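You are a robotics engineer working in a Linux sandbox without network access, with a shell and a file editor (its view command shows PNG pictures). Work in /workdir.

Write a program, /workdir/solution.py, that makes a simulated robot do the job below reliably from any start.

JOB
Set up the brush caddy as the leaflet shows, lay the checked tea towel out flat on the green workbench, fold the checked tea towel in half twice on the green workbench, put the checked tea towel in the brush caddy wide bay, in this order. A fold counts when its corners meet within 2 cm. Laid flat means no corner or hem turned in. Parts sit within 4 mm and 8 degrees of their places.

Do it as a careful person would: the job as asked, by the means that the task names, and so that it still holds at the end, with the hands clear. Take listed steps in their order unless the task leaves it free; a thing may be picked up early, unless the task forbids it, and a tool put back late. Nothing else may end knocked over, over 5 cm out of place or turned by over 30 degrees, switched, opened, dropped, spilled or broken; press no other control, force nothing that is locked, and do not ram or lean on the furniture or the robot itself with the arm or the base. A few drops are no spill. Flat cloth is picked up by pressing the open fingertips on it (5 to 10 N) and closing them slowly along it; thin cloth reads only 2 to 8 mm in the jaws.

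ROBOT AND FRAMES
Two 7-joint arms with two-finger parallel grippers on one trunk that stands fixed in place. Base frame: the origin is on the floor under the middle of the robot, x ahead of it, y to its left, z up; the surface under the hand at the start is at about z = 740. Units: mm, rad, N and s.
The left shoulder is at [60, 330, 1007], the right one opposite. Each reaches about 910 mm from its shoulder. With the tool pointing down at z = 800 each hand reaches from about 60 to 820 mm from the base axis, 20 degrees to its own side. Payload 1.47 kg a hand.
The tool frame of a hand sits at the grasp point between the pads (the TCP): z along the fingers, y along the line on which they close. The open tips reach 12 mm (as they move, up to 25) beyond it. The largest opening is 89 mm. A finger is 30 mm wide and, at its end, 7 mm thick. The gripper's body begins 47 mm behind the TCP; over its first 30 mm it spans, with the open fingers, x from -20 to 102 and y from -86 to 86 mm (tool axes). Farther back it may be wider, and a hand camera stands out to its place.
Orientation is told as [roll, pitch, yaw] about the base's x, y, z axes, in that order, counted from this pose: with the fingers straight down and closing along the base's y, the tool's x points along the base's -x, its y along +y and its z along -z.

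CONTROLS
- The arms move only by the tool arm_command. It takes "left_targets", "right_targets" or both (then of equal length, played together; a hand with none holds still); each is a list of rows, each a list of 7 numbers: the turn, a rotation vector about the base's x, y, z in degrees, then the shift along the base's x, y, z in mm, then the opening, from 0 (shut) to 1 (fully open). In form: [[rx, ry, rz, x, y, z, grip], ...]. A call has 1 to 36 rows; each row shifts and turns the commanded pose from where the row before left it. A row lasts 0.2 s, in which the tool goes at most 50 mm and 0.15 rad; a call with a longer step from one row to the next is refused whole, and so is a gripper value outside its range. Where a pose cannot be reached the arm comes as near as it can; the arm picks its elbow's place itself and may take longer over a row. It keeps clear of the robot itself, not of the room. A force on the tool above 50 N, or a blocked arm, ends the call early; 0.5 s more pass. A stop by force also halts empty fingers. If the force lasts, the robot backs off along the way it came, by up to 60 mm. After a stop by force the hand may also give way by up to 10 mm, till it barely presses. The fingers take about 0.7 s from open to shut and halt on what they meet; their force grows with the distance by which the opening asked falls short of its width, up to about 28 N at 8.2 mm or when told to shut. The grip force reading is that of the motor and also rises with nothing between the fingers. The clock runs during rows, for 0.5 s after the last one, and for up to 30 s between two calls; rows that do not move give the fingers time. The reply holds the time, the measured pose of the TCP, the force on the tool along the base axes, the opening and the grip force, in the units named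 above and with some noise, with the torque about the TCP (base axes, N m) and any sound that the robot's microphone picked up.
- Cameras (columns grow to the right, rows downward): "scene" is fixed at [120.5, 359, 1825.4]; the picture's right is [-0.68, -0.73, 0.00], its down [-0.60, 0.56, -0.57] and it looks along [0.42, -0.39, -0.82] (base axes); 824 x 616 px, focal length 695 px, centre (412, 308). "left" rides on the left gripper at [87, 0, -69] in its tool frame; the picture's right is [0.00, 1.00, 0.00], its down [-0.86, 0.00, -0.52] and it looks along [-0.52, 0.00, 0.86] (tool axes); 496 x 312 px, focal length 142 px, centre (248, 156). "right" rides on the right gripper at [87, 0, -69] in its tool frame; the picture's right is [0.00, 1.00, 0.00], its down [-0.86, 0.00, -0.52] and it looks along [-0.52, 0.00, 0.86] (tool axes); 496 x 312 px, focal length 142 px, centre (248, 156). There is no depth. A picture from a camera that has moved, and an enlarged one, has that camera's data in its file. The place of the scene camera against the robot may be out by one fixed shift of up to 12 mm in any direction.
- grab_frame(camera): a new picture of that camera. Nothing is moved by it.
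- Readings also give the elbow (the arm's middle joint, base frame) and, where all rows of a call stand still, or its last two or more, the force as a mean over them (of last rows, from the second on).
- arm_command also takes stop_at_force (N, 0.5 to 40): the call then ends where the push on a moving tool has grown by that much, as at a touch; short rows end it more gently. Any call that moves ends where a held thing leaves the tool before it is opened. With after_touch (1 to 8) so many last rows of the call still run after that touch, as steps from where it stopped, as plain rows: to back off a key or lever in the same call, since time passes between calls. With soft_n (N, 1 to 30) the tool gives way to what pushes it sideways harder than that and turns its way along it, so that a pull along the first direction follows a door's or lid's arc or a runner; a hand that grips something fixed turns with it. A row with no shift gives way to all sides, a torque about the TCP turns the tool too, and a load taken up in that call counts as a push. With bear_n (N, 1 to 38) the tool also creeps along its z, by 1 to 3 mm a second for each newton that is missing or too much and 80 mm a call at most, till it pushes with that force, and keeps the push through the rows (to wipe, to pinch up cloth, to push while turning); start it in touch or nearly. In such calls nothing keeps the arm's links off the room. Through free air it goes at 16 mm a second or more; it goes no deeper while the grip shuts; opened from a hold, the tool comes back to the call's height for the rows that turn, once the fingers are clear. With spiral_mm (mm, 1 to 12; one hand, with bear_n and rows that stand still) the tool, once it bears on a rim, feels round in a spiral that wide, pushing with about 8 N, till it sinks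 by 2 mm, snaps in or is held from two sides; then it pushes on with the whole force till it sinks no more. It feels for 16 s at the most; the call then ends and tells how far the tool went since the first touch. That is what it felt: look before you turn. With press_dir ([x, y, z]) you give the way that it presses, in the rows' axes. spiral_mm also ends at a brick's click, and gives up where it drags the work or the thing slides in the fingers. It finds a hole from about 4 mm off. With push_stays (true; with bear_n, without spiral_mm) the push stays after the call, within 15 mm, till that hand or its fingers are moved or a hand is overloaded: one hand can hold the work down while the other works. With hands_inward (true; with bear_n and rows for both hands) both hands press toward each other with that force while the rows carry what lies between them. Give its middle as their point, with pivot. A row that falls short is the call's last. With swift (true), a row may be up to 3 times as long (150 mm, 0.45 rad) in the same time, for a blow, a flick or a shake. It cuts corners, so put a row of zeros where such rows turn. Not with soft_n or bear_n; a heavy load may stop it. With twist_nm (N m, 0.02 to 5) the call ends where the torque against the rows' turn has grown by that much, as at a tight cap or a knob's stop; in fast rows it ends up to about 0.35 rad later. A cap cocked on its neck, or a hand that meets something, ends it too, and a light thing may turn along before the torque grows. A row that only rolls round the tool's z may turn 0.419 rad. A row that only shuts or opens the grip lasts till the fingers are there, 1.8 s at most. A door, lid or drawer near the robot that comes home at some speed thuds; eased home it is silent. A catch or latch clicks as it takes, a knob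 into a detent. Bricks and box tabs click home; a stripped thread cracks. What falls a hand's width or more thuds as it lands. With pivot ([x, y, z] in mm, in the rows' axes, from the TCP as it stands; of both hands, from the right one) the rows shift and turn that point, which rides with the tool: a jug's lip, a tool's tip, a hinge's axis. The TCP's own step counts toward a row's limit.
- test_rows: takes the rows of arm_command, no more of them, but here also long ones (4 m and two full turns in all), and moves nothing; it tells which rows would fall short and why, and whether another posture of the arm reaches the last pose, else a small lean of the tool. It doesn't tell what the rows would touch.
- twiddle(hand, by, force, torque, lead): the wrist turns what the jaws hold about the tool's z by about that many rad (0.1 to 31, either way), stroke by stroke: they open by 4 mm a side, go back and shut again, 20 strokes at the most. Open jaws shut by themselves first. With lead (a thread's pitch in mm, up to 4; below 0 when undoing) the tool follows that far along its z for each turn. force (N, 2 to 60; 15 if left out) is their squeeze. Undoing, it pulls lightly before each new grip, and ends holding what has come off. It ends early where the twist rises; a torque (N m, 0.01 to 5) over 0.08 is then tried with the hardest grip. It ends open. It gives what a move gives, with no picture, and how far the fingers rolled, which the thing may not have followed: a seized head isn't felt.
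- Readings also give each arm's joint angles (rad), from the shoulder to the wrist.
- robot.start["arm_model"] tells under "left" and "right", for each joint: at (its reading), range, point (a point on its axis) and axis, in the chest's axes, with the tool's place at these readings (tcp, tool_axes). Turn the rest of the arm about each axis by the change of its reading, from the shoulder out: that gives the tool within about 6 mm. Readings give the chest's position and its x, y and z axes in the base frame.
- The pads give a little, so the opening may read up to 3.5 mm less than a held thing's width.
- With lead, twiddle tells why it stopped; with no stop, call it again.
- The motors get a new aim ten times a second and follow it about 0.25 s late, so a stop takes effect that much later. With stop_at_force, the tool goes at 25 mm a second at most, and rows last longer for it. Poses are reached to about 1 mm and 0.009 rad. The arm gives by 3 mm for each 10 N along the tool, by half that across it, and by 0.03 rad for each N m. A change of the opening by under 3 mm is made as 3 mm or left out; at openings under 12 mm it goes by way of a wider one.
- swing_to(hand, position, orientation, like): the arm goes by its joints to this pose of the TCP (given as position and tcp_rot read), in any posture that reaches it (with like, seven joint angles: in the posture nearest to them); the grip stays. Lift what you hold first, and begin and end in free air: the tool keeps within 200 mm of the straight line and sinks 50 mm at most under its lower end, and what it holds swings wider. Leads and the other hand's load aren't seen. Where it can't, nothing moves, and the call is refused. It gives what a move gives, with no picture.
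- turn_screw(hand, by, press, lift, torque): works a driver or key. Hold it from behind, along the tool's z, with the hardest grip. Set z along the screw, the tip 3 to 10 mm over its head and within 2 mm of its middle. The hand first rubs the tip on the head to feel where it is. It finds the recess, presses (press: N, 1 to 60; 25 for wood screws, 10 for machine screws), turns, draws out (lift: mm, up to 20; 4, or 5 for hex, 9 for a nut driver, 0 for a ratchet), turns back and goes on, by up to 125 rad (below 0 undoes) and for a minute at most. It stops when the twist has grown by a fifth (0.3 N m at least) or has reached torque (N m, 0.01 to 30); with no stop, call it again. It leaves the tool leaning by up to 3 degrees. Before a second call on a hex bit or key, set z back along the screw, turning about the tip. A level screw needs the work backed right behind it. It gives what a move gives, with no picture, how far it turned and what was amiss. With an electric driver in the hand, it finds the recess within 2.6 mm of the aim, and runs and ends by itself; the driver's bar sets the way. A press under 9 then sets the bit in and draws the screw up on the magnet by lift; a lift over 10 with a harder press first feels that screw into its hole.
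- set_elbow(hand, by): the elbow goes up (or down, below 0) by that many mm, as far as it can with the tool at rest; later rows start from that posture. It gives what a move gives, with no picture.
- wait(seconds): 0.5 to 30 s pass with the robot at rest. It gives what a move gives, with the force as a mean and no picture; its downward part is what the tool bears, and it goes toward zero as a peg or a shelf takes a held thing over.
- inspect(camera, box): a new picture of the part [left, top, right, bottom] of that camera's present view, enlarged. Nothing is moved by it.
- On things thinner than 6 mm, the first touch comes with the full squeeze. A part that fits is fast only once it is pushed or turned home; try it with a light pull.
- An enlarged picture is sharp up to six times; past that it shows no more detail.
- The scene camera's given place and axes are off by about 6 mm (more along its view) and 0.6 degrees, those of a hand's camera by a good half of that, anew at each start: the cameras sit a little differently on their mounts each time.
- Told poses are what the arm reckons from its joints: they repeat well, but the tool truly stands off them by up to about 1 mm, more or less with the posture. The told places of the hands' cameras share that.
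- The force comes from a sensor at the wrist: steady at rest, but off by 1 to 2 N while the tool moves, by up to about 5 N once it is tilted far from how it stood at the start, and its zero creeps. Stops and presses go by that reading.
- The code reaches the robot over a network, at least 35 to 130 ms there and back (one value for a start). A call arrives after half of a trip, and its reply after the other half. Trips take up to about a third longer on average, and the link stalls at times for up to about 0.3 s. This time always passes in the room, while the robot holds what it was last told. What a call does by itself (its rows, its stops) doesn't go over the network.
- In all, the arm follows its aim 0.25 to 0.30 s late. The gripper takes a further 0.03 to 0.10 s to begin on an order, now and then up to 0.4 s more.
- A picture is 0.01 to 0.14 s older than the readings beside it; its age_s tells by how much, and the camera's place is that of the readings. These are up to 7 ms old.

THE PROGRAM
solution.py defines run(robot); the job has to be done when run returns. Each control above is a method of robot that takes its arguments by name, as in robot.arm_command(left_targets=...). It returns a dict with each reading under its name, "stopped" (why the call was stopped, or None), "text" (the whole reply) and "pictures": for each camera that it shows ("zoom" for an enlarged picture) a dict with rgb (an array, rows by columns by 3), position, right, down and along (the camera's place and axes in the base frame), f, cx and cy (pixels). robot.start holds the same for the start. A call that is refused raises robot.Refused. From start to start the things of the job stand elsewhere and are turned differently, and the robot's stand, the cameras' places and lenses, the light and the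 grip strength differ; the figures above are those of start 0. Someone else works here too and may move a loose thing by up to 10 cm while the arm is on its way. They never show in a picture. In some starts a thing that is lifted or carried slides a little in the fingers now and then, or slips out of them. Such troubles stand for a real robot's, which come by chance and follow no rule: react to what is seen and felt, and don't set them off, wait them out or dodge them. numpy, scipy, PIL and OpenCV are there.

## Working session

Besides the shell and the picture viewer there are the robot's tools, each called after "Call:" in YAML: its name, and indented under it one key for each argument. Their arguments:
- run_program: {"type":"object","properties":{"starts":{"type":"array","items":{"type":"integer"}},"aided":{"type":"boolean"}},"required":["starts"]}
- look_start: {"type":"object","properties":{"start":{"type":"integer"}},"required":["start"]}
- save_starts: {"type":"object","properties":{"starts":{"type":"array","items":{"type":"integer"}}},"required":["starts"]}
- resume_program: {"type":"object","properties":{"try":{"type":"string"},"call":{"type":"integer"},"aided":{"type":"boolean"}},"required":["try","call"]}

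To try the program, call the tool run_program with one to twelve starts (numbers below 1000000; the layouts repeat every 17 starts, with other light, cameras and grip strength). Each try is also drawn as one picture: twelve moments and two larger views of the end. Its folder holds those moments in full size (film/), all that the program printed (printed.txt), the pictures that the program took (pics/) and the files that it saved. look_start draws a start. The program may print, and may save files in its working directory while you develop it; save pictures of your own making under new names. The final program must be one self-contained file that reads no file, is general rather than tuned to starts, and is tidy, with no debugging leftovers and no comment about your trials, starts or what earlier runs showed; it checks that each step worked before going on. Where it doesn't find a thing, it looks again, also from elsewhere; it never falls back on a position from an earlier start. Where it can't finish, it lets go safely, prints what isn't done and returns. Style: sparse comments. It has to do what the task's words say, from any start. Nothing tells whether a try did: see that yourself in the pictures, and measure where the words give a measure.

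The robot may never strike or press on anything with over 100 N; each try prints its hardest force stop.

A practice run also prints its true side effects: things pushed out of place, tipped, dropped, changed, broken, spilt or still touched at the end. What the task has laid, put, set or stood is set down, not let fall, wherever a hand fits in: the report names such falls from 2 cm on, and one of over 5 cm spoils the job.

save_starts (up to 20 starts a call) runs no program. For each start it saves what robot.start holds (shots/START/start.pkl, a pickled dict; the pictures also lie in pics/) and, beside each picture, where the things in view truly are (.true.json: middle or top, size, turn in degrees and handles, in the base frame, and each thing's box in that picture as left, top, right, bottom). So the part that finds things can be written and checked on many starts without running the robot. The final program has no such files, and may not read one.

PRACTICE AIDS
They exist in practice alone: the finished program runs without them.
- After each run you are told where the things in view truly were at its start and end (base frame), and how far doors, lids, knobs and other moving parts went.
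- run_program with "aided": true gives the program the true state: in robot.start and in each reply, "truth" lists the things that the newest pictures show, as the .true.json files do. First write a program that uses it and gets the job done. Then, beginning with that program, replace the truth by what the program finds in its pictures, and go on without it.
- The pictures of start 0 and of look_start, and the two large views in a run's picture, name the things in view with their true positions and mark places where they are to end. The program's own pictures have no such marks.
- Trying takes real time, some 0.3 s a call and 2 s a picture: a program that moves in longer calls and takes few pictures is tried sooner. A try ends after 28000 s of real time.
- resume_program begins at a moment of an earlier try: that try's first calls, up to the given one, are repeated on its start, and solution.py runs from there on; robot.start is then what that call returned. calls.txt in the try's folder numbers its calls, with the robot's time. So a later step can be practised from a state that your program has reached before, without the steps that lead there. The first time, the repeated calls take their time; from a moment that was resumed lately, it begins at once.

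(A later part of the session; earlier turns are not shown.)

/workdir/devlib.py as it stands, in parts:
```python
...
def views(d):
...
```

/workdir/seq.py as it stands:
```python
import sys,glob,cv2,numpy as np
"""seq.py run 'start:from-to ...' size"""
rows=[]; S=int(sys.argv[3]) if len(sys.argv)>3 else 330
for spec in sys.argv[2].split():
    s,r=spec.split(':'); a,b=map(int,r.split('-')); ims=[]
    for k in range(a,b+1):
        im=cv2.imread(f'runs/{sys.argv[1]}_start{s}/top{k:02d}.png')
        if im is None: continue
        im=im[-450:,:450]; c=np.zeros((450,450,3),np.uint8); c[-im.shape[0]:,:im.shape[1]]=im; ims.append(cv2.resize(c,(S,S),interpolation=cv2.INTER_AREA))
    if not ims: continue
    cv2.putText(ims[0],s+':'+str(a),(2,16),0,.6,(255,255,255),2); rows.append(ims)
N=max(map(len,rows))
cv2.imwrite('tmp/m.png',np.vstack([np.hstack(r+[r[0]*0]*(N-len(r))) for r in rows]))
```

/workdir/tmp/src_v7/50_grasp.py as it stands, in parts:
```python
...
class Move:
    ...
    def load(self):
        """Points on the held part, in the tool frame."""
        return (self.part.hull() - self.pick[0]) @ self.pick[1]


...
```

View /workdir/tmp/m.png

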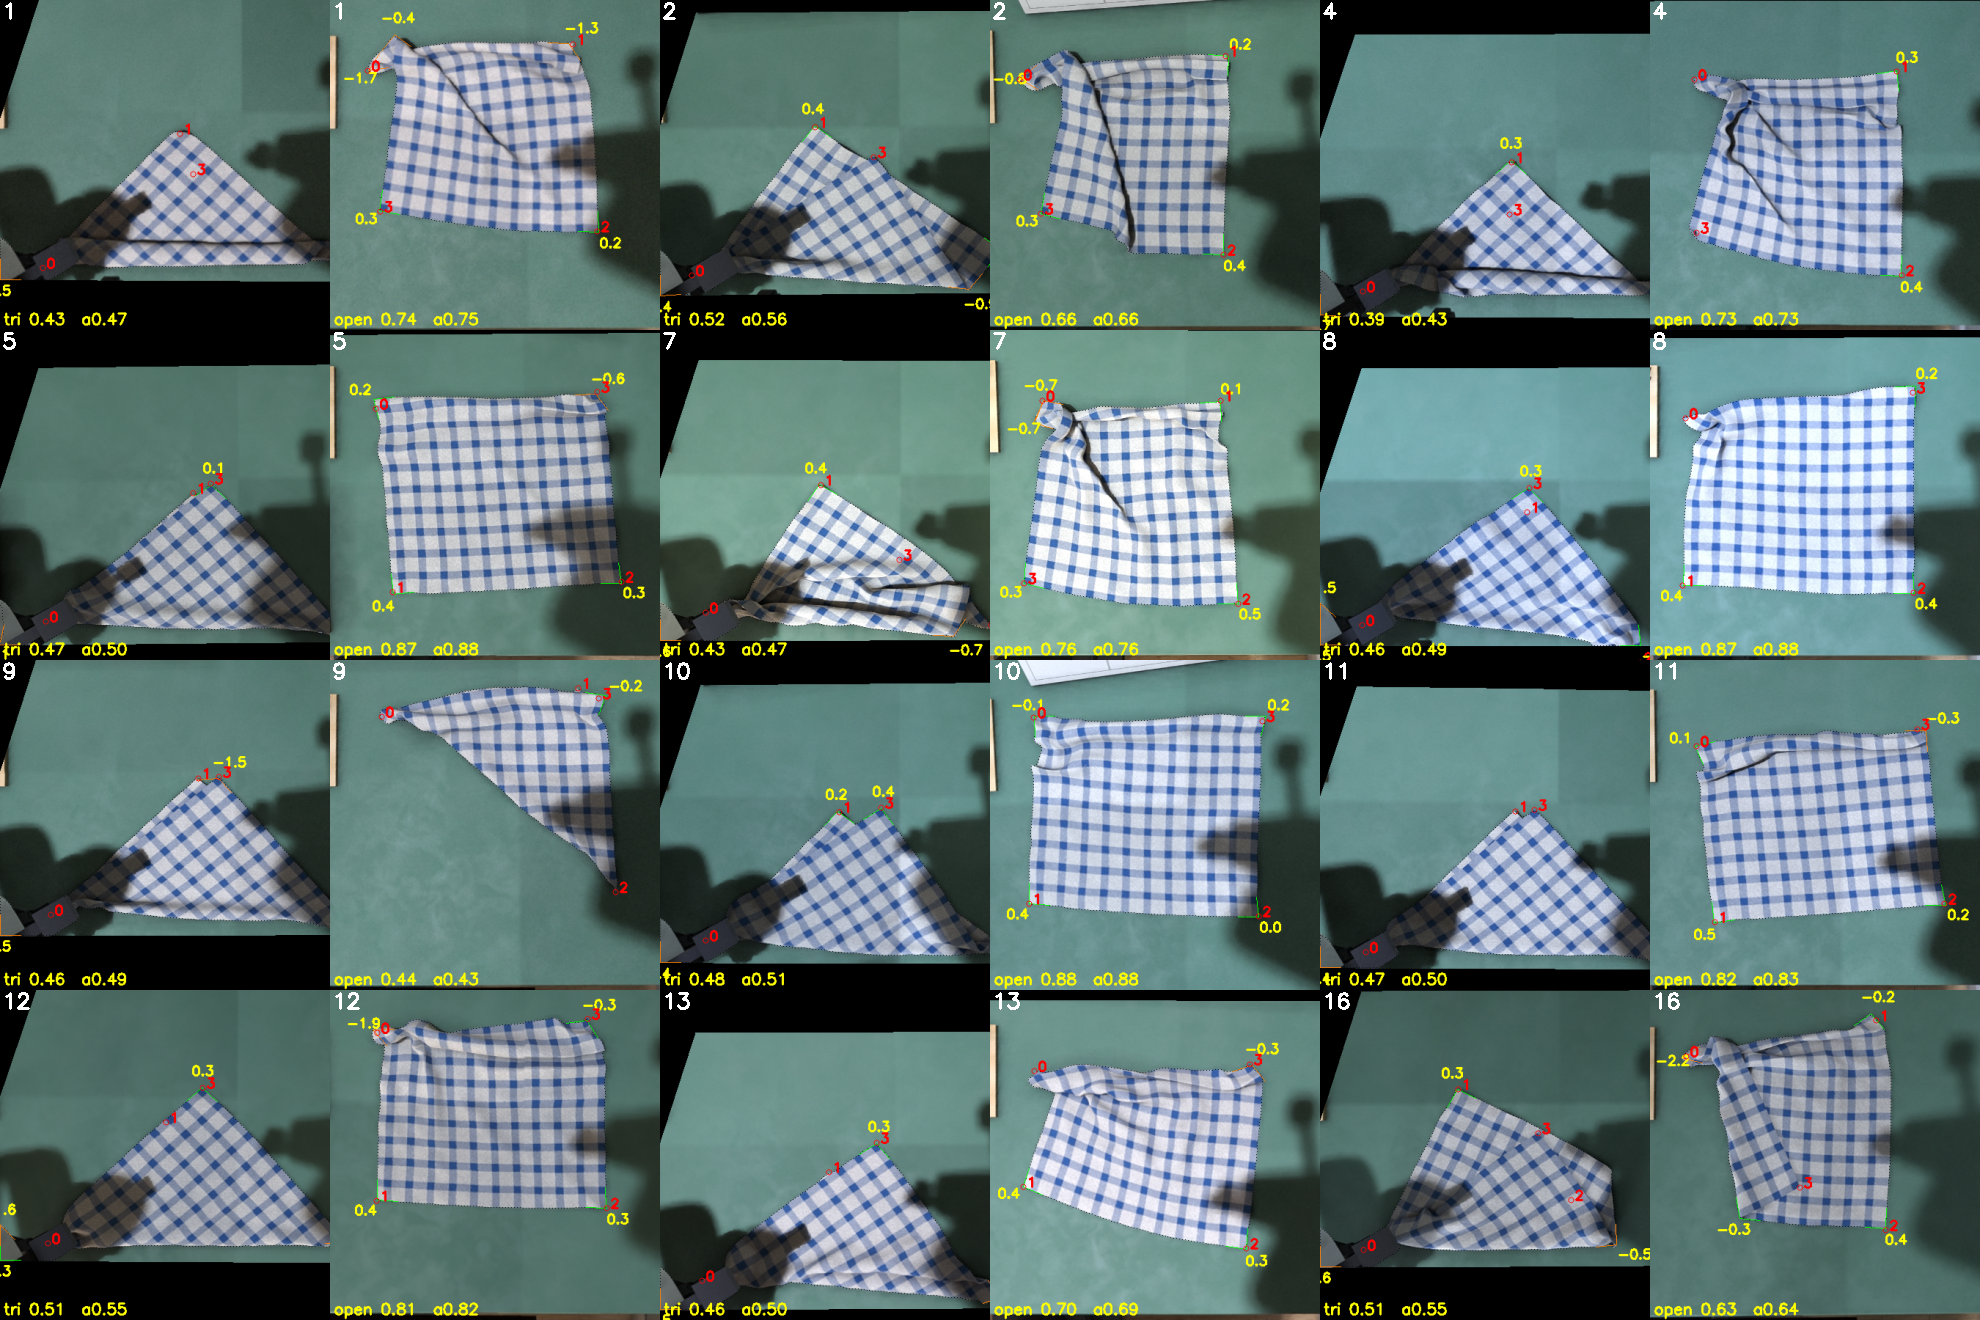

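```bash
cd /workdir; python3 seq.py 087 "1:10-15 10:7-12 12:6-11 11:7-12" 400; grep -E "^(SPY|PINCH|SPAN|SAY|MARK)" runs/087_start10/log.txt | sed -n '/MARK fold1/,/MARK spin/p' | cut -c1-250; grep -E "^(SPY|PINCH|SPAN|SAY|MARK)" runs/087_start1/log.txt | sed -n '/MARK fold1/,/MARK restore/p' | cut -c1-250
```

```text
MARK fold1
PINCH right [424.5, -536.7, 743.6] -90.47 0.29 2.6 27.6
PINCH left [427.1, -250.8, 742.9] 89.73 0.29 2.6 27.4
SPAN 289.42
SPY halves 248 [[410, -252, 788], [408, -254, 790], [396, -566, 786], [400, -565, 792]] 0.08 [3, 314, 313, 312, 311, 7] 2.6 2.6
SAY fold1 321 150 0.51 [60, 324, 316, 319, 322, 60] [2, 1, 2, 4]
MARK spin
MARK fold1
PINCH right [467.3, -511.8, 743.5] -88.52 0.11 2.4 21.8
PINCH left [461.2, -244.5, 743.0] 91.79 0.33 2.4 24.4
SPAN 272.25
SPY halves 108 [[409, -549, 774], [405, -256, 778], [418, -253, 776], [417, -549, 778]] 0.07 [293, 296, 9, 13, 293, 296] 2.4 2.4
SAY fold1 303 163 0.51 [295, 299, 7, 15, 294, 297] [8, 18, 5, 1]
MARK spin
SAY spin 305 161 0.52 [294, 299, 7, 13, 294, 298] [8, 17, 6, 1]
MARK fold2
PINCH right [440.8, -448.0, 746.3] 90.77 10.08 2.4 25.1
PINCH right [441.3, -448.3, 747.5] 90.57 10.1 3.2 24.1
PINCH left [439.9, -352.9, 750.1] 90.56 30.08 5.2 4.1
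SPY quarters 117 [[421, -494, 790], [391, -477, 787], [399, -475, 766], [416, -479, 766]] 0.08 [35, 38, 29, 23, 33, 17] 3.2 3.2
SAY fold2 167 165 0.27 [65, 81, 77, 21, 20, 9] [1, 15, 6, 1]
MARK restore
```

View /workdir/tmp/m.png

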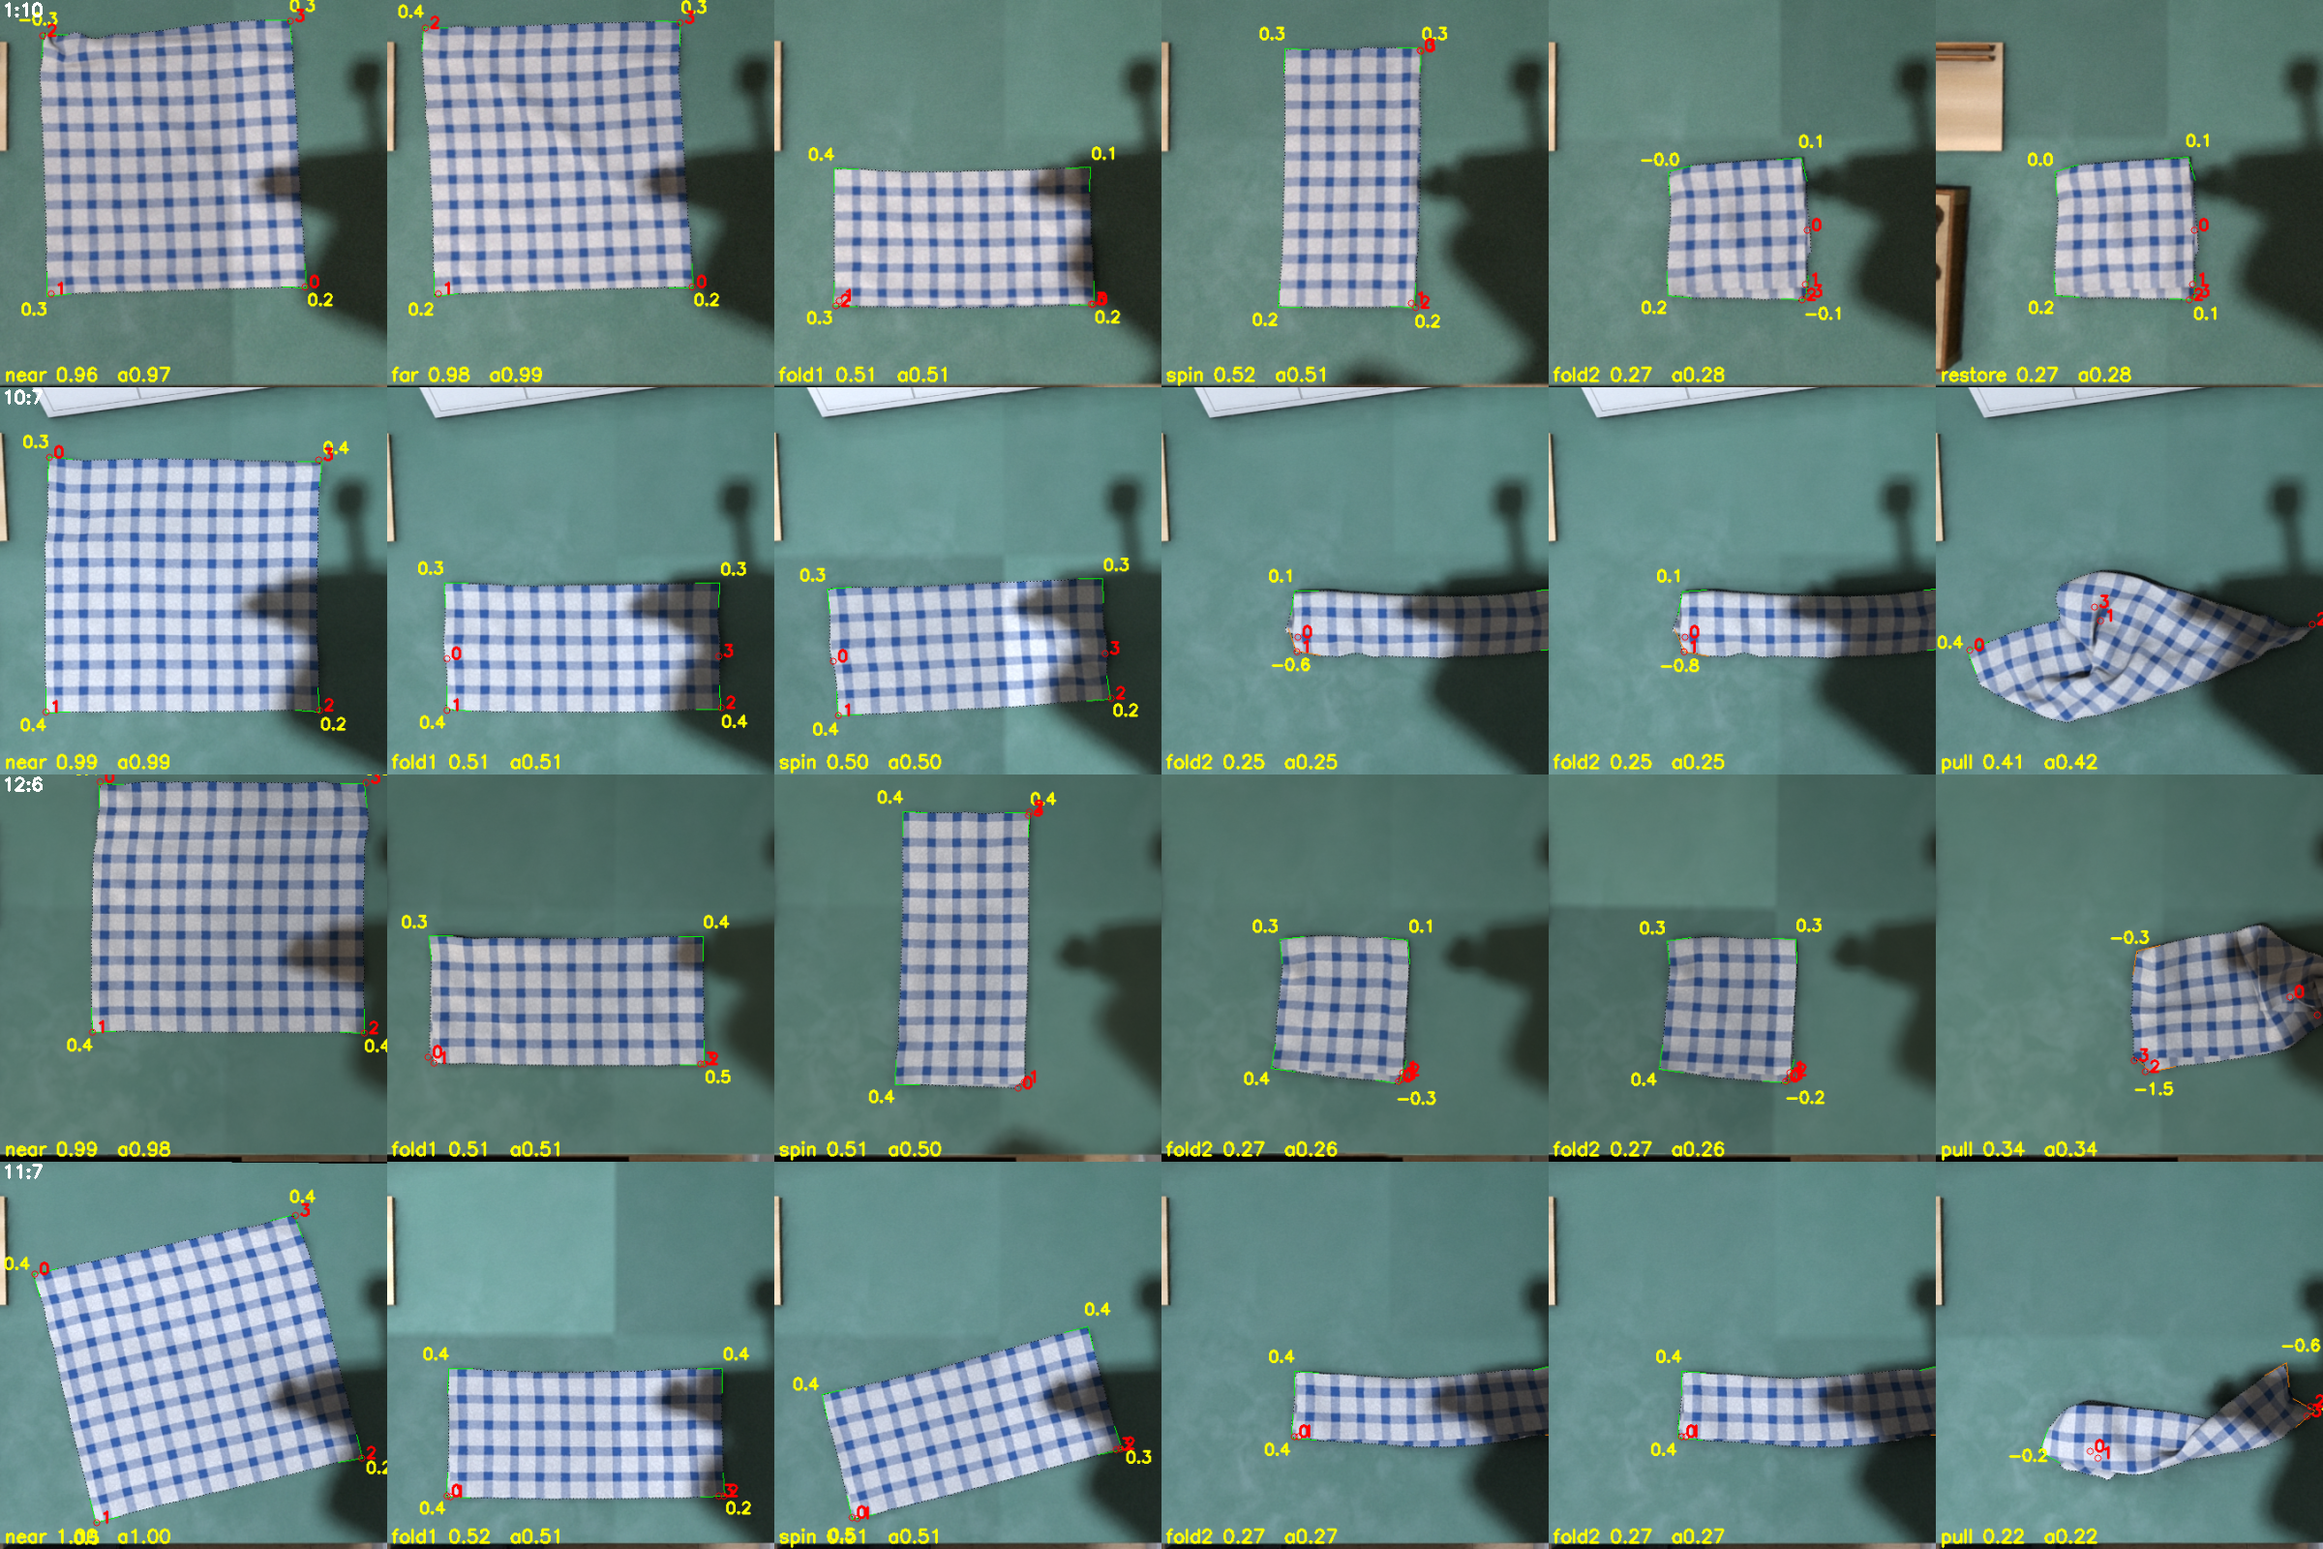

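```bash
cd /workdir; sed -n '/MARK fold1/,/MARK spin/p' runs/087_start10/log.txt | sed -n '/SPAN/,$p' | cut -c1-330; echo; sed -n '/MARK fold2/,/MARK restore/p' runs/087_start1/log.txt | grep -v DUET | cut -c1-260 | head -70
```

```text
SPAN 289.42
SPY halves 248 [[410, -252, 788], [408, -254, 790], [396, -566, 786], [400, -565, 792]] 0.08 [3, 314, 313, 312, 311, 7] 2.6 2.6
DUET [(True, 13), (True, 15)] 91.1
DUET [(True, 30), (True, 30)] 85.42
DUET [(True, 42), (True, 42)] 85.42
DUET [(True, 42), (True, 42)] 85.42
DUET [(True, 42), (True, 42)] 85.42
   . 1839.3 rt2951 l 14 [206.6, -263.3, 817.7] y90 l42 j3 0.6 F [-0.1, 0.5, 1.3] g 2.6 28.1  stops so far: 1, the hardest at 56 N
   . 1839.3 rt2951 r 14 [206.4, -551.8, 817.0] y-90 l42 j3 -0.4 F [0.6, -1.7, -0.2] g 2.6 27.8  stops so far: 1, the hardest at 56 N
DUET [(True, 30), (True, 30)] 84.9
DUET [(True, 20), (True, 20)] 85.42
DUET [(True, 12), (True, 12)] 85.42
DUET [(True, 5), (True, 5)] 85.42
DUET [(True, 5), (True, 5)] 85.42
   . 1842.3 rt2963 l 11 [417.8, -263.1, 773.0] y90 l5 j3 0.3 F [-0.2, -0.3, 0.5] g 2.6 28.2  stops so far: 1, the hardest at 56 N
   . 1842.3 rt2963 r 11 [418.2, -552.6, 772.8] y-90 l5 j3 -0.3 F [0.0, -1.0, -0.2] g 2.6 28.0  stops so far: 1, the hardest at 56 N
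   . 1844.9 rt2968 r 6 [422.4, -552.4, 873.0] y-90 l5 j3 -0.3 F [0.0, -1.0, -0.6] g 36.5 0.0  stops so far: 1, the hardest at 56 N
   . 1844.9 rt2968 l 6 [422.5, -262.8, 873.1] y90 l5 j3 0.3 F [-0.3, -0.4, 0.4] g 36.5 0.0  stops so far: 1, the hardest at 56 N
   . 1846.3 rt2969 l 3 [415.8, -252.2, 990.0] y90 l6 j3 0.3 F [-0.3, -0.3, 0.8] g 36.5 0.1  stops so far: 1, the hardest at 56 N
   . 1849.1 rt2971 l 7 [399.6, 38.5, 1059.5] y110 l0 j3 0.2 F [-0.1, -0.5, 0.6] g 36.5 0.0  stops so far: 1, the hardest at 56 N
   . 1849.9 rt2971 r 1 [422.7, -552.5, 889.8] y-90 l5 j3 -0.3 F [0.6, -0.9, -0.6] g 36.5 0.2  stops so far: 1, the hardest at 56 N
   . 1853.3 rt2974 r 14 [344.3, -444.6, 1103.0] y-180 l13 j3 -0.0 F [0.9, -0.6, -0.4] g 89.0 0.0  stops so far: 1, the hardest at 56 N
TOWEL [[341, -249, 742], [281, -249, 741], [284, -568, 742], [344, -565, 744]] 0.51 751.0 [60.0, 319.0, 60.0, 316.0]
SAY fold1 321 150 0.51 [60, 324, 316, 319, 322, 60] [2, 1, 2, 4]
MARK spin

MARK fold2
CARRY 850.0 100.0
   . 930.6 rt1810 r 14 [441.7, -454.3, 866.0] y91 l10 j3 1.4 F [-0.2, -0.3, 0.0] g 42.8 0.1  
   . 931.5 rt1811 r 0 [441.4, -454.3, 866.1] y91 l10 j3 1.4 F [-0.4, -0.6, -0.2] g 42.8 0.1 {'elbow': [-1.754, -0.147, 1.351, 2.375, 0.387, 0.906, 0.892]} right hand out of reach, approached as far as the arm can: row 1
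   . 932.5 rt1812 r 1 [440.8, -452.1, 865.9] y91 l10 j3 1.3 F [-0.4, -0.4, -0.1] g 42.8 0.0  
   . 934.6 rt1814 r 0 [441.1, -453.0, 865.9] y91 l10 j3 0.2 F [-0.1, -0.8, 0.0] g 42.8 0.2 {'swing': [-0.588, -0.037, 0.202, 2.386, 0.223, 0.867, 1.019]} 
   . 935.7 rt1815 r 2 [440.9, -451.7, 785.9] y91 l10 j3 0.2 F [0.1, -0.6, 0.1] g 42.8 0.1  
   . 937.4 rt1820 r 1 [441.4, -451.8, 768.6] y91 l10 j3 0.2 F [-0.6, -0.6, 1.2] g 42.8 0.0 {'stop_at_force': 2.5} stopped in row 1 (right hand): the force on the tool changed by as much as was asked; the commanded pose now lies on the row's line, as far along 
   . 940.2 rt1829 r 8 [443.1, -452.9, 768.7] y91 l10 j3 0.2 F [0.0, -0.3, 8.0] g 13.6 1.4 {'bear_n': 9, 'press_dir': [0, 0, -1]} 
   . 942.5 rt1837 r 5 [440.9, -452.1, 769.4] y91 l10 j3 0.2 F [-0.4, -0.5, 0.1] g 2.4 25.1  
PINCH right [440.8, -448.0, 746.3] 90.77 10.08 2.4 25.1
   . 943.6 rt1840 r 1 [441.2, -452.3, 769.1] y91 l10 j3 0.2 F [-0.2, -0.7, 0.7] g 2.4 25.0 {'stop_at_force': 2.5} stopped in row 1 (right hand): the force on the tool changed by as much as was asked; the commanded pose now lies on the row's line, as far along 
   . 947.3 rt1852 r 8 [442.9, -452.9, 766.0] y91 l10 j3 0.2 F [-0.1, -0.7, 8.6] g 41.2 0.8 {'bear_n': 9, 'press_dir': [0, 0, -1]} 
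   . 948.7 rt1856 r 1 [441.0, -451.9, 791.5] y91 l10 j3 0.2 F [-0.2, -0.8, 0.0] g 43.2 0.1  
   . 949.5 rt1856 r 1 [441.3, -452.3, 786.1] y91 l10 j3 0.2 F [-0.4, -0.9, 0.3] g 47.2 0.1  
   . 951.3 rt1860 r 1 [441.9, -452.3, 767.6] y91 l10 j3 0.2 F [-0.4, -0.7, 1.2] g 47.2 0.8 {'stop_at_force': 2.5} stopped in row 1 (right hand): the force on the tool changed by as much as was asked; the commanded pose now lies on the row's line, as far along 
   . 954.5 rt1874 r 8 [441.7, -453.6, 769.2] y91 l10 j3 0.2 F [-2.6, -1.5, 9.3] g 17.6 1.2 {'bear_n': 9, 'press_dir': [0, 0, -1]} 
   . 956.7 rt1884 r 5 [441.5, -452.4, 770.6] y91 l10 j3 0.2 F [-0.4, -1.0, 0.0] g 3.2 24.1  
PINCH right [441.3, -448.3, 747.5] 90.57 10.1 3.2 24.1
CARRY 850.0 74.66
   . 959.3 rt1898 l 10 [439.5, -339.0, 866.9] y91 l30 j3 0.3 F [-1.6, 1.2, -0.4] g 42.8 0.1  
   . 960.9 rt1905 l 1 [440.1, -338.5, 865.7] y91 l30 j3 0.3 F [-1.8, 1.6, -0.7] g 42.8 0.1  
   . 961.9 rt1910 l 2 [440.2, -339.9, 788.1] y91 l30 j3 0.3 F [-1.5, 1.2, -0.5] g 42.8 0.1  
   . 963.7 rt1917 l 1 [440.5, -338.9, 769.4] y91 l30 j3 0.3 F [-1.9, 1.5, 0.1] g 42.8 0.1 {'stop_at_force': 2.5} stopped in row 1 (left hand): the force on the tool changed by as much as was asked; the commanded pose now lies on the row's line, as far along as
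   . 966.7 rt1930 l 8 [438.1, -342.3, 770.4] y91 l31 j3 0.3 F [-4.1, 1.4, 8.7] g 14.0 2.4 {'bear_n': 9, 'press_dir': [0, 0, -1]} 
   . 973.3 rt1977 l 5 [439.7, -341.1, 770.4] y91 l30 j3 0.3 F [-1.8, 0.4, 3.4] g 5.2 4.1  
PINCH left [439.9, -352.9, 750.1] 90.56 30.08 5.2 4.1
   . 975.0 rt1991 l 5 [414.0, -336.8, 920.6] y90 l30 j3 0.3 F [-1.7, -0.7, -0.7] g 3.2 24.9  
   . 975.0 rt1991 r 5 [414.3, -448.4, 927.7] y90 l10 j3 0.1 F [-0.2, 2.0, -0.7] g 3.2 24.8  
SPY quarters 117 [[421, -494, 790], [391, -477, 787], [399, -475, 766], [416, -479, 766]] 0.08 [35, 38, 29, 23, 33, 17] 3.2 3.2
   . 978.1 rt2020 l 12 [196.2, -337.7, 817.2] y102 l50 j3 0.6 F [-1.7, -0.4, -0.9] g 3.2 25.2  
   . 978.1 rt2020 r 12 [198.7, -450.0, 817.4] y86 l42 j3 0.1 F [-0.1, 1.5, -0.6] g 3.2 24.5  
   . 981.6 rt2047 l 14 [439.6, -338.4, 772.3] y95 l35 j3 0.3 F [-4.2, 1.8, 5.3] g 3.2 25.1  
   . 981.6 rt2047 r 14 [440.4, -449.9, 772.9] y88 l21 j3 0.2 F [-1.2, -0.2, 3.7] g 3.6 25.0  
   . 985.1 rt2064 r 6 [455.6, -457.8, 868.7] y88 l20 j3 0.2 F [0.2, -0.7, 0.2] g 35.6 0.1  
   . 985.1 rt2064 l 6 [453.2, -312.1, 858.8] y95 l35 j3 0.3 F [-1.7, 1.7, -0.8] g 36.0 0.0  
   . 987.1 rt2065 l 3 [453.3, -312.5, 987.7] y95 l35 j3 0.3 F [-1.8, 1.6, -0.7] g 36.0 0.2  
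   . 989.6 rt2068 l 9 [400.4, 40.8, 1060.8] y110 l0 j3 0.2 F [-0.3, 1.7, -0.2] g 36.0 0.1  
   . 990.4 rt2069 r 1 [454.9, -457.9, 889.7] y88 l21 j3 0.2 F [-0.4, -0.6, 0.0] g 35.6 0.1  
   . 994.2 rt2073 r 16 [366.1, -444.9, 1103.4] y-180 l13 j3 -0.0 F [-0.5, -0.8, -0.2] g 88.8 0.1  
TOWEL [[380, -480, 741], [317, -478, 755], [299, -474, 746], [303, -481, 741]] 0.27 767.0 [65.0, 21.0, 9.0, 77.0]
   . 996.4 rt2076 r 5 [290.3, -397.9, 902.8] y180 l4 j3 0.1 F [-0.1, -1.0, 0.1] g 88.8 0.0  
TOWEL [[380, -480, 741], [317, -478, 755], [299, -474, 746], [303, -481, 741]] 0.27 767.0 [65.0, 21.0, 9.0, 77.0]
SAY fold2 167 165 0.27 [65, 81, 77, 21, 20, 9] [1, 15, 6, 1]
MARK restore
```

```bash
cd /workdir; for r in 083 084 085 086 087; do for d in runs/${r}_*; do echo -n "$d: "; grep -E "^(PINCH|MARK|SAY|SPY q)" $d/log.txt | awk '/MARK fold2/{f=1} /MARK (restore|pull|fold1|stow)/{f=0} f&&/PINCH/{printf "%s %s | ", substr($2,1,1), $(NF-1)} f&&/SAY/{print; f=0}' | tr '\n' ' ' | cut -c1-600; echo; done; done 2>/dev/null | grep PINCH -v | grep '|' | head -50; ls runs | sed 's/_.*//' | uniq -c | tail -14
```

```text
runs/084_start0: r 4.1 | l 3.1 | SAY fold2 172 158 0.27 [17, 27, 7, 16, 14, 20] [3, 12, 1, 1] 
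runs/085_start0: r 3.6 | l 7.2 | SAY fold2 162 156 0.26 [10, 16, 6, 19, 16, 13] [5, 13, 1, 1] 
runs/086_start0: r 4.1 | l 7.7 | SAY fold2 161 157 0.26 [10, 18, 6, 23, 16, 13] [5, 13, 1, 1] 
runs/087_start1: r 2.4 | r 3.2 | l 5.2 | SAY fold2 167 165 0.27 [65, 81, 77, 21, 20, 9] [1, 15, 6, 1] 
runs/087_start10: r 9.0 | l 6.4 | SAY fold2 324 79 0.25 [20, 310, 306, 311, 308, 32] [15, 4, 3, 6] 
runs/087_start11: r 2.2 | r 4.1 | l 5.9 | SAY fold2 330 91 0.27 [5, 319, 312, 314, 307, 13] [11, 12, 21, 21] 
runs/087_start12: r 6.4 | l 5.2 | SAY fold2 168 154 0.27 [11, 11, 4, 6, 8, 8] [7, 7, 3, 6] 
runs/087_start5: r 2.4 | r 4.0 | l 2.4 | SAY fold2 321 190 0.47 [150, 298, 303, 312, 318, 9] [2, 1, 21, 14] 
runs/087_start7: r 8.0 | l 3.5 | SAY fold2 163 152 0.26 [11, 5, 4, 9, 11, 5] [1, 11, 3, 2] 
runs/087_start8: r 2.4 | r 4.0 | l 1.9 | SAY fold2 320 190 0.45 [148, 281, 279, 308, 307, 5] [5, 2, 22, 24] 
      1 074
      1 075
      1 076
     12 077
      1 078
     12 079
      1 080
      1 081
      1 082
      1 083
      1 084
      1 085
      1 086
     12 087
```

```bash
cd /workdir; grep -H "SPY quarters" runs/08[4-7]_*/log.txt runs/079_*/log.txt runs/077_*/log.txt | cut -c1-220; for r in 077 079 080 081 082 083; do for d in runs/${r}_*; do echo -n "$d: "; grep -E "^(PINCH|MARK|SAY|SPY q)" $d/log.txt | awk '/MARK fold2/{f=1} /MARK (restore|pull|fold1|stow)/{f=0} f&&/PINCH/{printf "%s %s | ", substr($2,1,1), $(NF-1)} f&&/SAY/{print; f=0}' | tr '\n' ' ' | cut -c1-600; echo; done; done 2>/dev/null | grep '|'; ls exp | tr '\n' ' '
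```

```text
runs/084_start0/log.txt:SPY quarters 10 [[411, -459, 755], [407, -464, 773], [437, -472, 774], [423, -460, 755]] 0.08 [19, 35, 12, 31, 24, 26] 3.1 4.1
runs/085_start0/log.txt:SPY quarters 10 [[404, -464, 755], [399, -461, 762], [427, -475, 763], [414, -468, 754]] 0.08 [9, 27, 11, 31, 18, 17] 3.1 3.6
runs/086_start0/log.txt:SPY quarters 10 [[412, -465, 754], [406, -461, 759], [443, -478, 766], [419, -472, 756]] 0.06 [9, 36, 10, 41, 17, 27] 3.1 4.1
runs/087_start1/log.txt:SPY quarters 117 [[421, -494, 790], [391, -477, 787], [399, -475, 766], [416, -479, 766]] 0.08 [35, 38, 29, 23, 33, 17] 3.2 3.2
runs/087_start10/log.txt:SPY quarters 257 [[371, -338, 852], [368, -337, 841], [387, -648, 858], [390, -644, 892]] 0.18 [11, 310, 309, 312, 312, 34] 3.2 8.3
runs/087_start11/log.txt:SPY quarters 101 [[405, -333, 834], [403, -340, 840], [400, -653, 859], [409, -648, 852]] 0.14 [9, 321, 316, 314, 308, 12] 5.5 4.1
runs/087_start12/log.txt:SPY quarters 105 [[405, -461, 752], [407, -468, 765], [420, -471, 758], [415, -467, 753]] 0.07 [15, 19, 12, 15, 14, 8] 4.3 4.9
runs/087_start5/log.txt:SPY quarters 136 [[328, -408, 742], [403, -343, 841], [409, -655, 861], [432, -653, 851]] 0.26 [140, 286, 288, 313, 312, 25] 2.4 4.0
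runs/087_start7/log.txt:SPY quarters 122 [[434, -483, 773], [405, -480, 776], [413, -482, 765], [418, -477, 766]] 0.06 [29, 22, 18, 14, 17, 7] 3.5 4.5
runs/087_start8/log.txt:SPY quarters 111 [[351, -421, 741], [411, -356, 837], [395, -653, 864], [405, -642, 845]] 0.23 [131, 266, 250, 299, 286, 24] 1.9 4.0
runs/079_start0/log.txt:SPY quarters 99 [[400, -463, 758], [398, -467, 776], [440, -486, 780], [412, -468, 758]] 0.08 [19, 51, 13, 46, 23, 40] 2.9 3.6
runs/079_start13/log.txt:SPY quarters 103 [[447, -457, 760], [451, -434, 765], [479, -466, 773], [474, -462, 755]] 0.08 [24, 36, 28, 43, 38, 19] 2.8 3.6
runs/079_start14/log.txt:SPY quarters 102 [[460, -457, 755], [458, -464, 772], [463, -476, 773], [469, -457, 758]] 0.06 [18, 26, 9, 13, 19, 25] 3.6 3.6
runs/077_start14/log.txt:SPY quarters 138 [[447, -465, 756], [458, -474, 800], [469, -470, 762], [449, -463, 761]] 0.07 [46, 23, 6, 40, 42, 21] 3.3 3.6
runs/077_start14: r 9.6 | r 9.9 | r 3.9 | l 8.4 | SAY fold2 170 161 0.27 [34, 11, 8, 23, 27, 4] [7, 1, 3, 5] 
runs/079_start0: r 7.7 | r 4.1 | l 2.9 | SAY fold2 171 168 0.28 [16, 31, 11, 23, 15, 22] [5, 13, 1, 3] 
runs/079_start13: r 7.2 | l 2.8 | SAY fold2 164 160 0.27 [20, 14, 5, 27, 22, 17] [4, 5, 1, 1] 
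runs/079_start14: r 9.9 | r 3.6 | l 3.6 | SAY fold2 170 163 0.28 [13, 27, 6, 15, 11, 22] [4, 7, 3, 1] 
runs/082_start0: r 7.2 | l 3.6 | SAY fold2 171 160 0.27 [16, 27, 7, 18, 13, 21] [3, 12, 1, 1] 
a1.py a2.py base0.py c2.py common.py e1.py e2.py f0.py f1.py g0.py g1.py g2.py g3.py h0.py h1.py k1.py k2.py leaf.json s1.py s2.py t1.py t10.py t11.py t2.py t3.py t4.py t5.py t6.py t7.py t8.py t9.py u0.py u1.py v1.py v2.py v3.py v4.py v5.py w0.py w1.py 
```

```bash
cd /workdir; grep -H -E "SAY (before|stowed)|SCOOP|SPY over" runs/0[78]*/log.txt | cut -c1-200; python3 - <<'E'
import cv2,glob,pickle,numpy as np
ims=[]
for d in ['087_start7','087_start12','087_start1']:
    V=[]
    with open(f'runs/{d}/views.pkl','rb') as f:
        while True:
            try: V.append(pickle.load(f))
            except EOFError: break
    for v in V:
        if v['tag']=='close':
            p=glob.glob(f"runs/{d}/pics/{v['n']:03d}_*.png")
            if p: ims.append(cv2.resize(cv2.imread(p[0]),(640,520)))
print(len(ims))
while len(ims)%3: ims.append(ims[0]*0)
cv2.imwrite('tmp/m.png',np.vstack([np.hstack(ims[i:i+3]) for i in range(0,len(ims),3)]))
E
```

```text
runs/076_start8/log.txt:SAY before 0.26 [16, 19, 35, 4, 36, 40] [1, 15, 18, 5]
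runs/076_start8/log.txt:SCOOP 10.8 [395.8, -397.4, 768.3]
runs/076_start8/log.txt:SPY over bay 44 [[276, -103, 777], [252, -101, 778], [252, -110, 780], [265, -87, 801]] 0.07 [24, 25, 31, 9, 30, 34] 54.4 10.0
runs/076_start8/log.txt:SAY stowed 0.24 [18, 20, 33, 3, 35, 38] [10, 27, 29, 13]
runs/077_start14/log.txt:SAY before 0.27 [34, 10, 7, 24, 28, 4] [7, 1, 3, 5]
runs/077_start14/log.txt:SCOOP 6.9 [435.5, -475.9, 768.3]
runs/077_start14/log.txt:SPY over bay 154 [[295, -216, 766], [305, -224, 799], [315, -223, 759], [306, -217, 761]] 0.08 [35, 22, 12, 41, 39, 11] 24.0 6.3
runs/077_start14/log.txt:SAY stowed 0.24 [31, 7, 2, 29, 29, 6] [18, 12, 12, 16]
runs/079_start0/log.txt:SAY before 0.28 [16, 31, 11, 23, 15, 22] [5, 13, 1, 3]
runs/079_start0/log.txt:SCOOP 6.7 [396.7, -397.3, 767.3]
runs/079_start0/log.txt:SPY over bay 114 [[249, -61, 762], [244, -64, 778], [260, -77, 768], [260, -67, 759]] 0.07 [17, 20, 13, 23, 25, 13] 24.0 6.5
runs/079_start0/log.txt:SAY stowed 0.25 [15, 21, 7, 16, 17, 17] [14, 20, 9, 9]
runs/079_start13/log.txt:SAY before 0.27 [20, 14, 5, 27, 22, 17] [4, 5, 1, 1]
runs/079_start13/log.txt:SCOOP 7.6 [433.0, -395.7, 767.7]
runs/079_start13/log.txt:SPY over bay 119 [[288, -239, 766], [293, -221, 776], [316, -245, 776], [300, -243, 760]] 0.08 [21, 30, 14, 33, 28, 23] 36.0 6.8
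runs/079_start13/log.txt:SAY stowed 0.23 [20, 19, 5, 28, 24, 19] [12, 14, 9, 10]
runs/079_start14/log.txt:SAY before 0.27 [13, 27, 6, 16, 11, 23] [4, 7, 3, 1]
runs/079_start14/log.txt:SCOOP 7.2 [439.6, -471.5, 768.0]
runs/079_start14/log.txt:SPY over bay 118 [[307, -229, 762], [306, -229, 777], [330, -245, 782], [323, -230, 763]] 0.08 [15, 34, 16, 29, 22, 25] 24.0 6.9
runs/079_start14/log.txt:SAY stowed 0.24 [12, 26, 7, 18, 13, 22] [13, 15, 11, 9]
runs/087_start1/log.txt:SAY before 0.27 [65, 81, 77, 21, 20, 9] [1, 15, 6, 1]
runs/087_start1/log.txt:SCOOP 10.8 [401.9, -406.5, 767.4]
runs/087_start1/log.txt:SPY over bay 131 [[213, -56, 757], [185, -54, 784], [192, -54, 759], [204, -48, 747]] 0.09 [39, 21, 16, 26, 42, 18] 54.4 10.4
runs/087_start1/log.txt:SAY stowed 0.25 [37, 21, 10, 22, 30, 12] [9, 27, 16, 15]
runs/087_start5/log.txt:SAY before 0.47 [142, 297, 301, 309, 313, 10] [1, 1, 18, 9]
runs/087_start5/log.txt:SCOOP 10.8 [379.8, -552.4, 767.6]
runs/087_start5/log.txt:SPY over bay 150 [[228, -149, 703], [240, -105, 780], [244, -260, 768], [263, -230, 763]] 0.14 [89, 130, 107, 156, 128, 36] 24.0 10.0
runs/087_start5/log.txt:SAY stowed 0.25 [126, 84, 54, 191, 139, 70] [21, 24, 55, 9]
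runs/087_start7/log.txt:SAY before 0.26 [11, 5, 4, 9, 11, 5] [1, 11, 3, 2]
runs/087_start7/log.txt:SCOOP 10.5 [393.4, -404.6, 767.7]
runs/087_start7/log.txt:SPY over bay 135 [[261, -105, 765], [229, -84, 773], [233, -101, 766], [241, -90, 763]] 0.11 [39, 28, 25, 19, 17, 14] 24.0 9.5
runs/087_start7/log.txt:SAY stowed 0.22 [20, 7, 22, 16, 6, 18] [9, 15, 9, 10]
2
```

View /workdir/tmp/m.png

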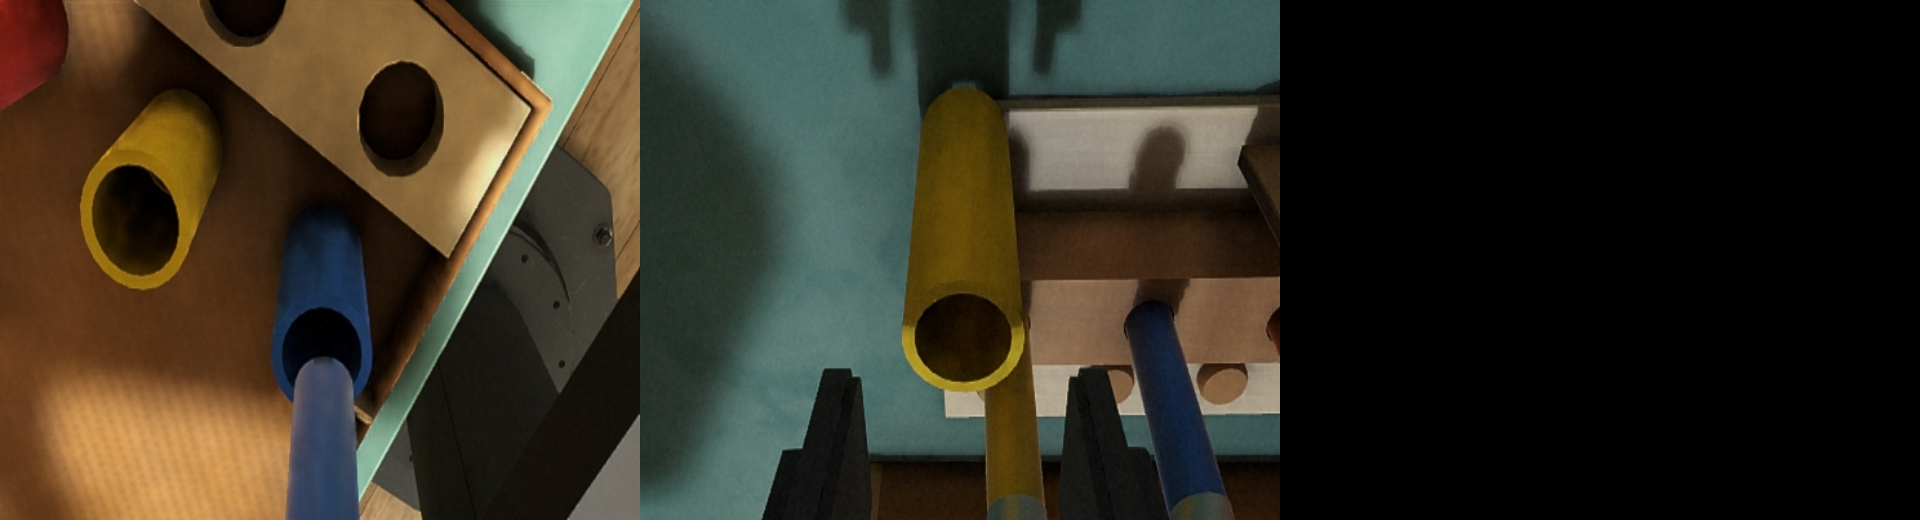

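```bash
cd /workdir; ls runs/087_start7/pics | grep png | tail -22 | tr '\n' ' '; cat tmp/spies.py; sed -n '/MARK stow/,$p' runs/087_start7/log.txt | cut -c1-200
```

```text
604_zoom.png 605_zoom.png 606_zoom.png 622_zoom.png 623_zoom.png 624_zoom.png 625_zoom.png 642_zoom.png 650_zoom.png 651_zoom.png 652_zoom.png 653_zoom.png 655_zoom.png 660_zoom.png 675_zoom.png 677_zoom.png 679_zoom.png 680_zoom.png 681_zoom.png 682_zoom.png 692_zoom.png 700_zoom.png import sys,glob,cv2,numpy as np,re
"""spies.py run 'starts' first count [W] [cols]: spy pictures"""
run=sys.argv[1]; a,n=int(sys.argv[3]),int(sys.argv[4]); W=int(sys.argv[5]) if len(sys.argv)>5 else 400; rows=[]
for s in sys.argv[2].split():
    d=f'runs/{run}_start{s}'; fs=[f for f in sorted(glob.glob(d+'/pics/*.png'),key=lambda f:int(f.split('/')[-1].split('_')[0])) if '/000_' not in f]; ims=[]
    for l in [l.split() for l in open(d+'/log.txt') if l.startswith('SPY')][a:a+n]:
        im=cv2.imread(fs[int(l[2])-1]); im=cv2.resize(im,(W,W*3//4),interpolation=cv2.INTER_AREA); cv2.putText(im,s+' '+l[1],(2,18),0,.6,(0,255,255),2); ims.append(im)
    rows.append(ims+[np.zeros((W*3//4,W,3),np.uint8)]*(n-len(ims)))
if len(sys.argv)>6:
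    c=int(sys.argv[6]); f=sum(rows,[]); f+=[f[0]*0]*(-len(f)%c); rows=[f[i:i+c] for i in range(0,len(f),c)]
cv2.imwrite('tmp/m.png',np.vstack([np.hstack(r) for r in rows]))
MARK stow
CARRY 850.0 100.0
   . 1019.7 rt2045 r 14 [420.9, -402.8, 865.1] y-86 l3 j3 -0.4 F [0.2, -1.1, -0.5] g 76.0 0.0  
   . 1020.5 rt2046 r 1 [419.6, -400.7, 866.6] y-85 l3 j3 -0.4 F [0.3, -1.0, -0.3] g 76.0 0.0  
   . 1022.0 rt2047 r 0 [420.0, -401.1, 865.7] y-86 l3 j3 0.2 F [0.0, -0.7, -0.5] g 76.0 0.0 {'swing': [-0.358, -0.154, 0.169, 2.51, 0.014, 0.838, -1.848]} 
   . 1023.2 rt2048 r 2 [420.0, -401.6, 786.5] y-86 l3 j3 0.2 F [0.7, -0.2, -0.3] g 76.0 0.2  
   . 1025.2 rt2052 r 1 [420.4, -401.3, 759.5] y-86 l3 j3 0.2 F [0.2, -1.0, -0.3] g 76.0 0.6 {'stop_at_force': 2.5} stopped in row 1 (right hand): the force on the tool changed by as much as was asked;
   . 1029.5 rt2069 r 17 [393.4, -404.6, 767.7] y-85 l2 j3 0.1 F [3.1, -0.6, 10.5] g 10.5 22.6 {'bear_n': 12, 'press_dir': [0, 0, -1]} 
SCOOP 10.5 [393.4, -404.6, 767.7]
   . 1032.7 rt2087 r 13 [388.6, -404.0, 1063.8] y-85 l3 j3 0.1 F [0.3, -0.4, -0.3] g 9.5 19.9  
   . 1039.2 rt2119 r 29 [259.1, -42.1, 893.1] y-91 l0 j3 1.1 F [0.4, -0.8, -0.6] g 9.5 20.0  
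SPY over bay 135 [[261, -105, 765], [229, -84, 773], [233, -101, 766], [241, -90, 763]] 0.11 [39, 28, 25, 19, 17, 14] 24.0 9.5
   . 1044.8 rt2146 r 16 [391.2, -43.6, 784.5] y-91 l0 j3 2.1 F [0.0, -0.7, -0.3] g 9.5 19.9  
   . 1046.1 rt2152 r 1 [392.1, -43.9, 776.5] y-91 l0 j3 2.1 F [0.1, -0.6, 1.5] g 9.5 19.3 {'stop_at_force': 2.5} stopped in row 1 (right hand): the force on the tool changed by as much as was asked; t
   . 1048.4 rt2161 r 8 [414.0, -44.1, 775.7] y-91 l0 j3 2.1 F [0.4, -1.0, -0.5] g 60.0 0.1 {'bear_n': 4, 'press_dir': [0, 0, -1]} 
   . 1050.6 rt2163 r 8 [413.5, -44.8, 995.3] y-91 l0 j3 1.3 F [0.3, -0.7, -0.2] g 60.0 0.0  
   . 1053.9 rt2165 r 13 [304.3, -43.0, 983.7] y180 l13 j3 1.0 F [0.0, -0.7, -0.2] g 60.0 0.1  
   . 1055.7 rt2167 r 0 [304.4, -43.8, 984.4] y180 l13 j3 0.3 F [0.7, -1.1, -0.4] g 60.0 0.1 {'elbow': [0.599, -0.459, 0.326, 2.457, -0.047, 0.979, 0.929]} right hand out of reach, approached as far as
TOWEL [[294, -113, 749], [289, -95, 755], [288, -110, 749], [288, -92, 750]] 0.22 780.0 [20.0, 16.0, 18.0, 22.0]
SAY stowed 0.22 [20, 7, 22, 16, 6, 18] [9, 15, 9, 10]
```

```bash
cd /workdir; cat > tmp/closes.py <<'E'
import sys,cv2,glob,pickle,numpy as np
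"""closes.py 'run:start ...' [W] [cols]: close pictures"""
ims=[]; W=int(sys.argv[2]) if len(sys.argv)>2 else 600; c=int(sys.argv[3]) if len(sys.argv)>3 else 4
for spec in sys.argv[1].split():
    r,s=spec.split(':'); d=f'runs/{r}_start{s}'
    fs=[f for f in sorted(glob.glob(d+'/pics/*.png'),key=lambda f:int(f.split('/')[-1].split('_')[0])) if '/000_' not in f]
    with open(d+'/views.pkl','rb') as f:
        while True:
            try: v=pickle.load(f)
            except EOFError: break
            if v['tag']=='close' and v['n']<=len(fs):
                im=cv2.resize(cv2.imread(fs[v['n']-1]),(W,W*5//6),interpolation=cv2.INTER_AREA); cv2.putText(im,spec,(2,20),0,.7,(0,255,255),2); ims.append(im)
while len(ims)%c: ims.append(ims[0]*0)
cv2.imwrite('tmp/m.png',np.vstack([np.hstack(ims[i:i+c]) for i in range(0,len(ims),c)]))
E
python3 tmp/closes.py "087:7 087:12 087:1 079:0 079:14 079:13" 520 4
```

```text
(no output)
```

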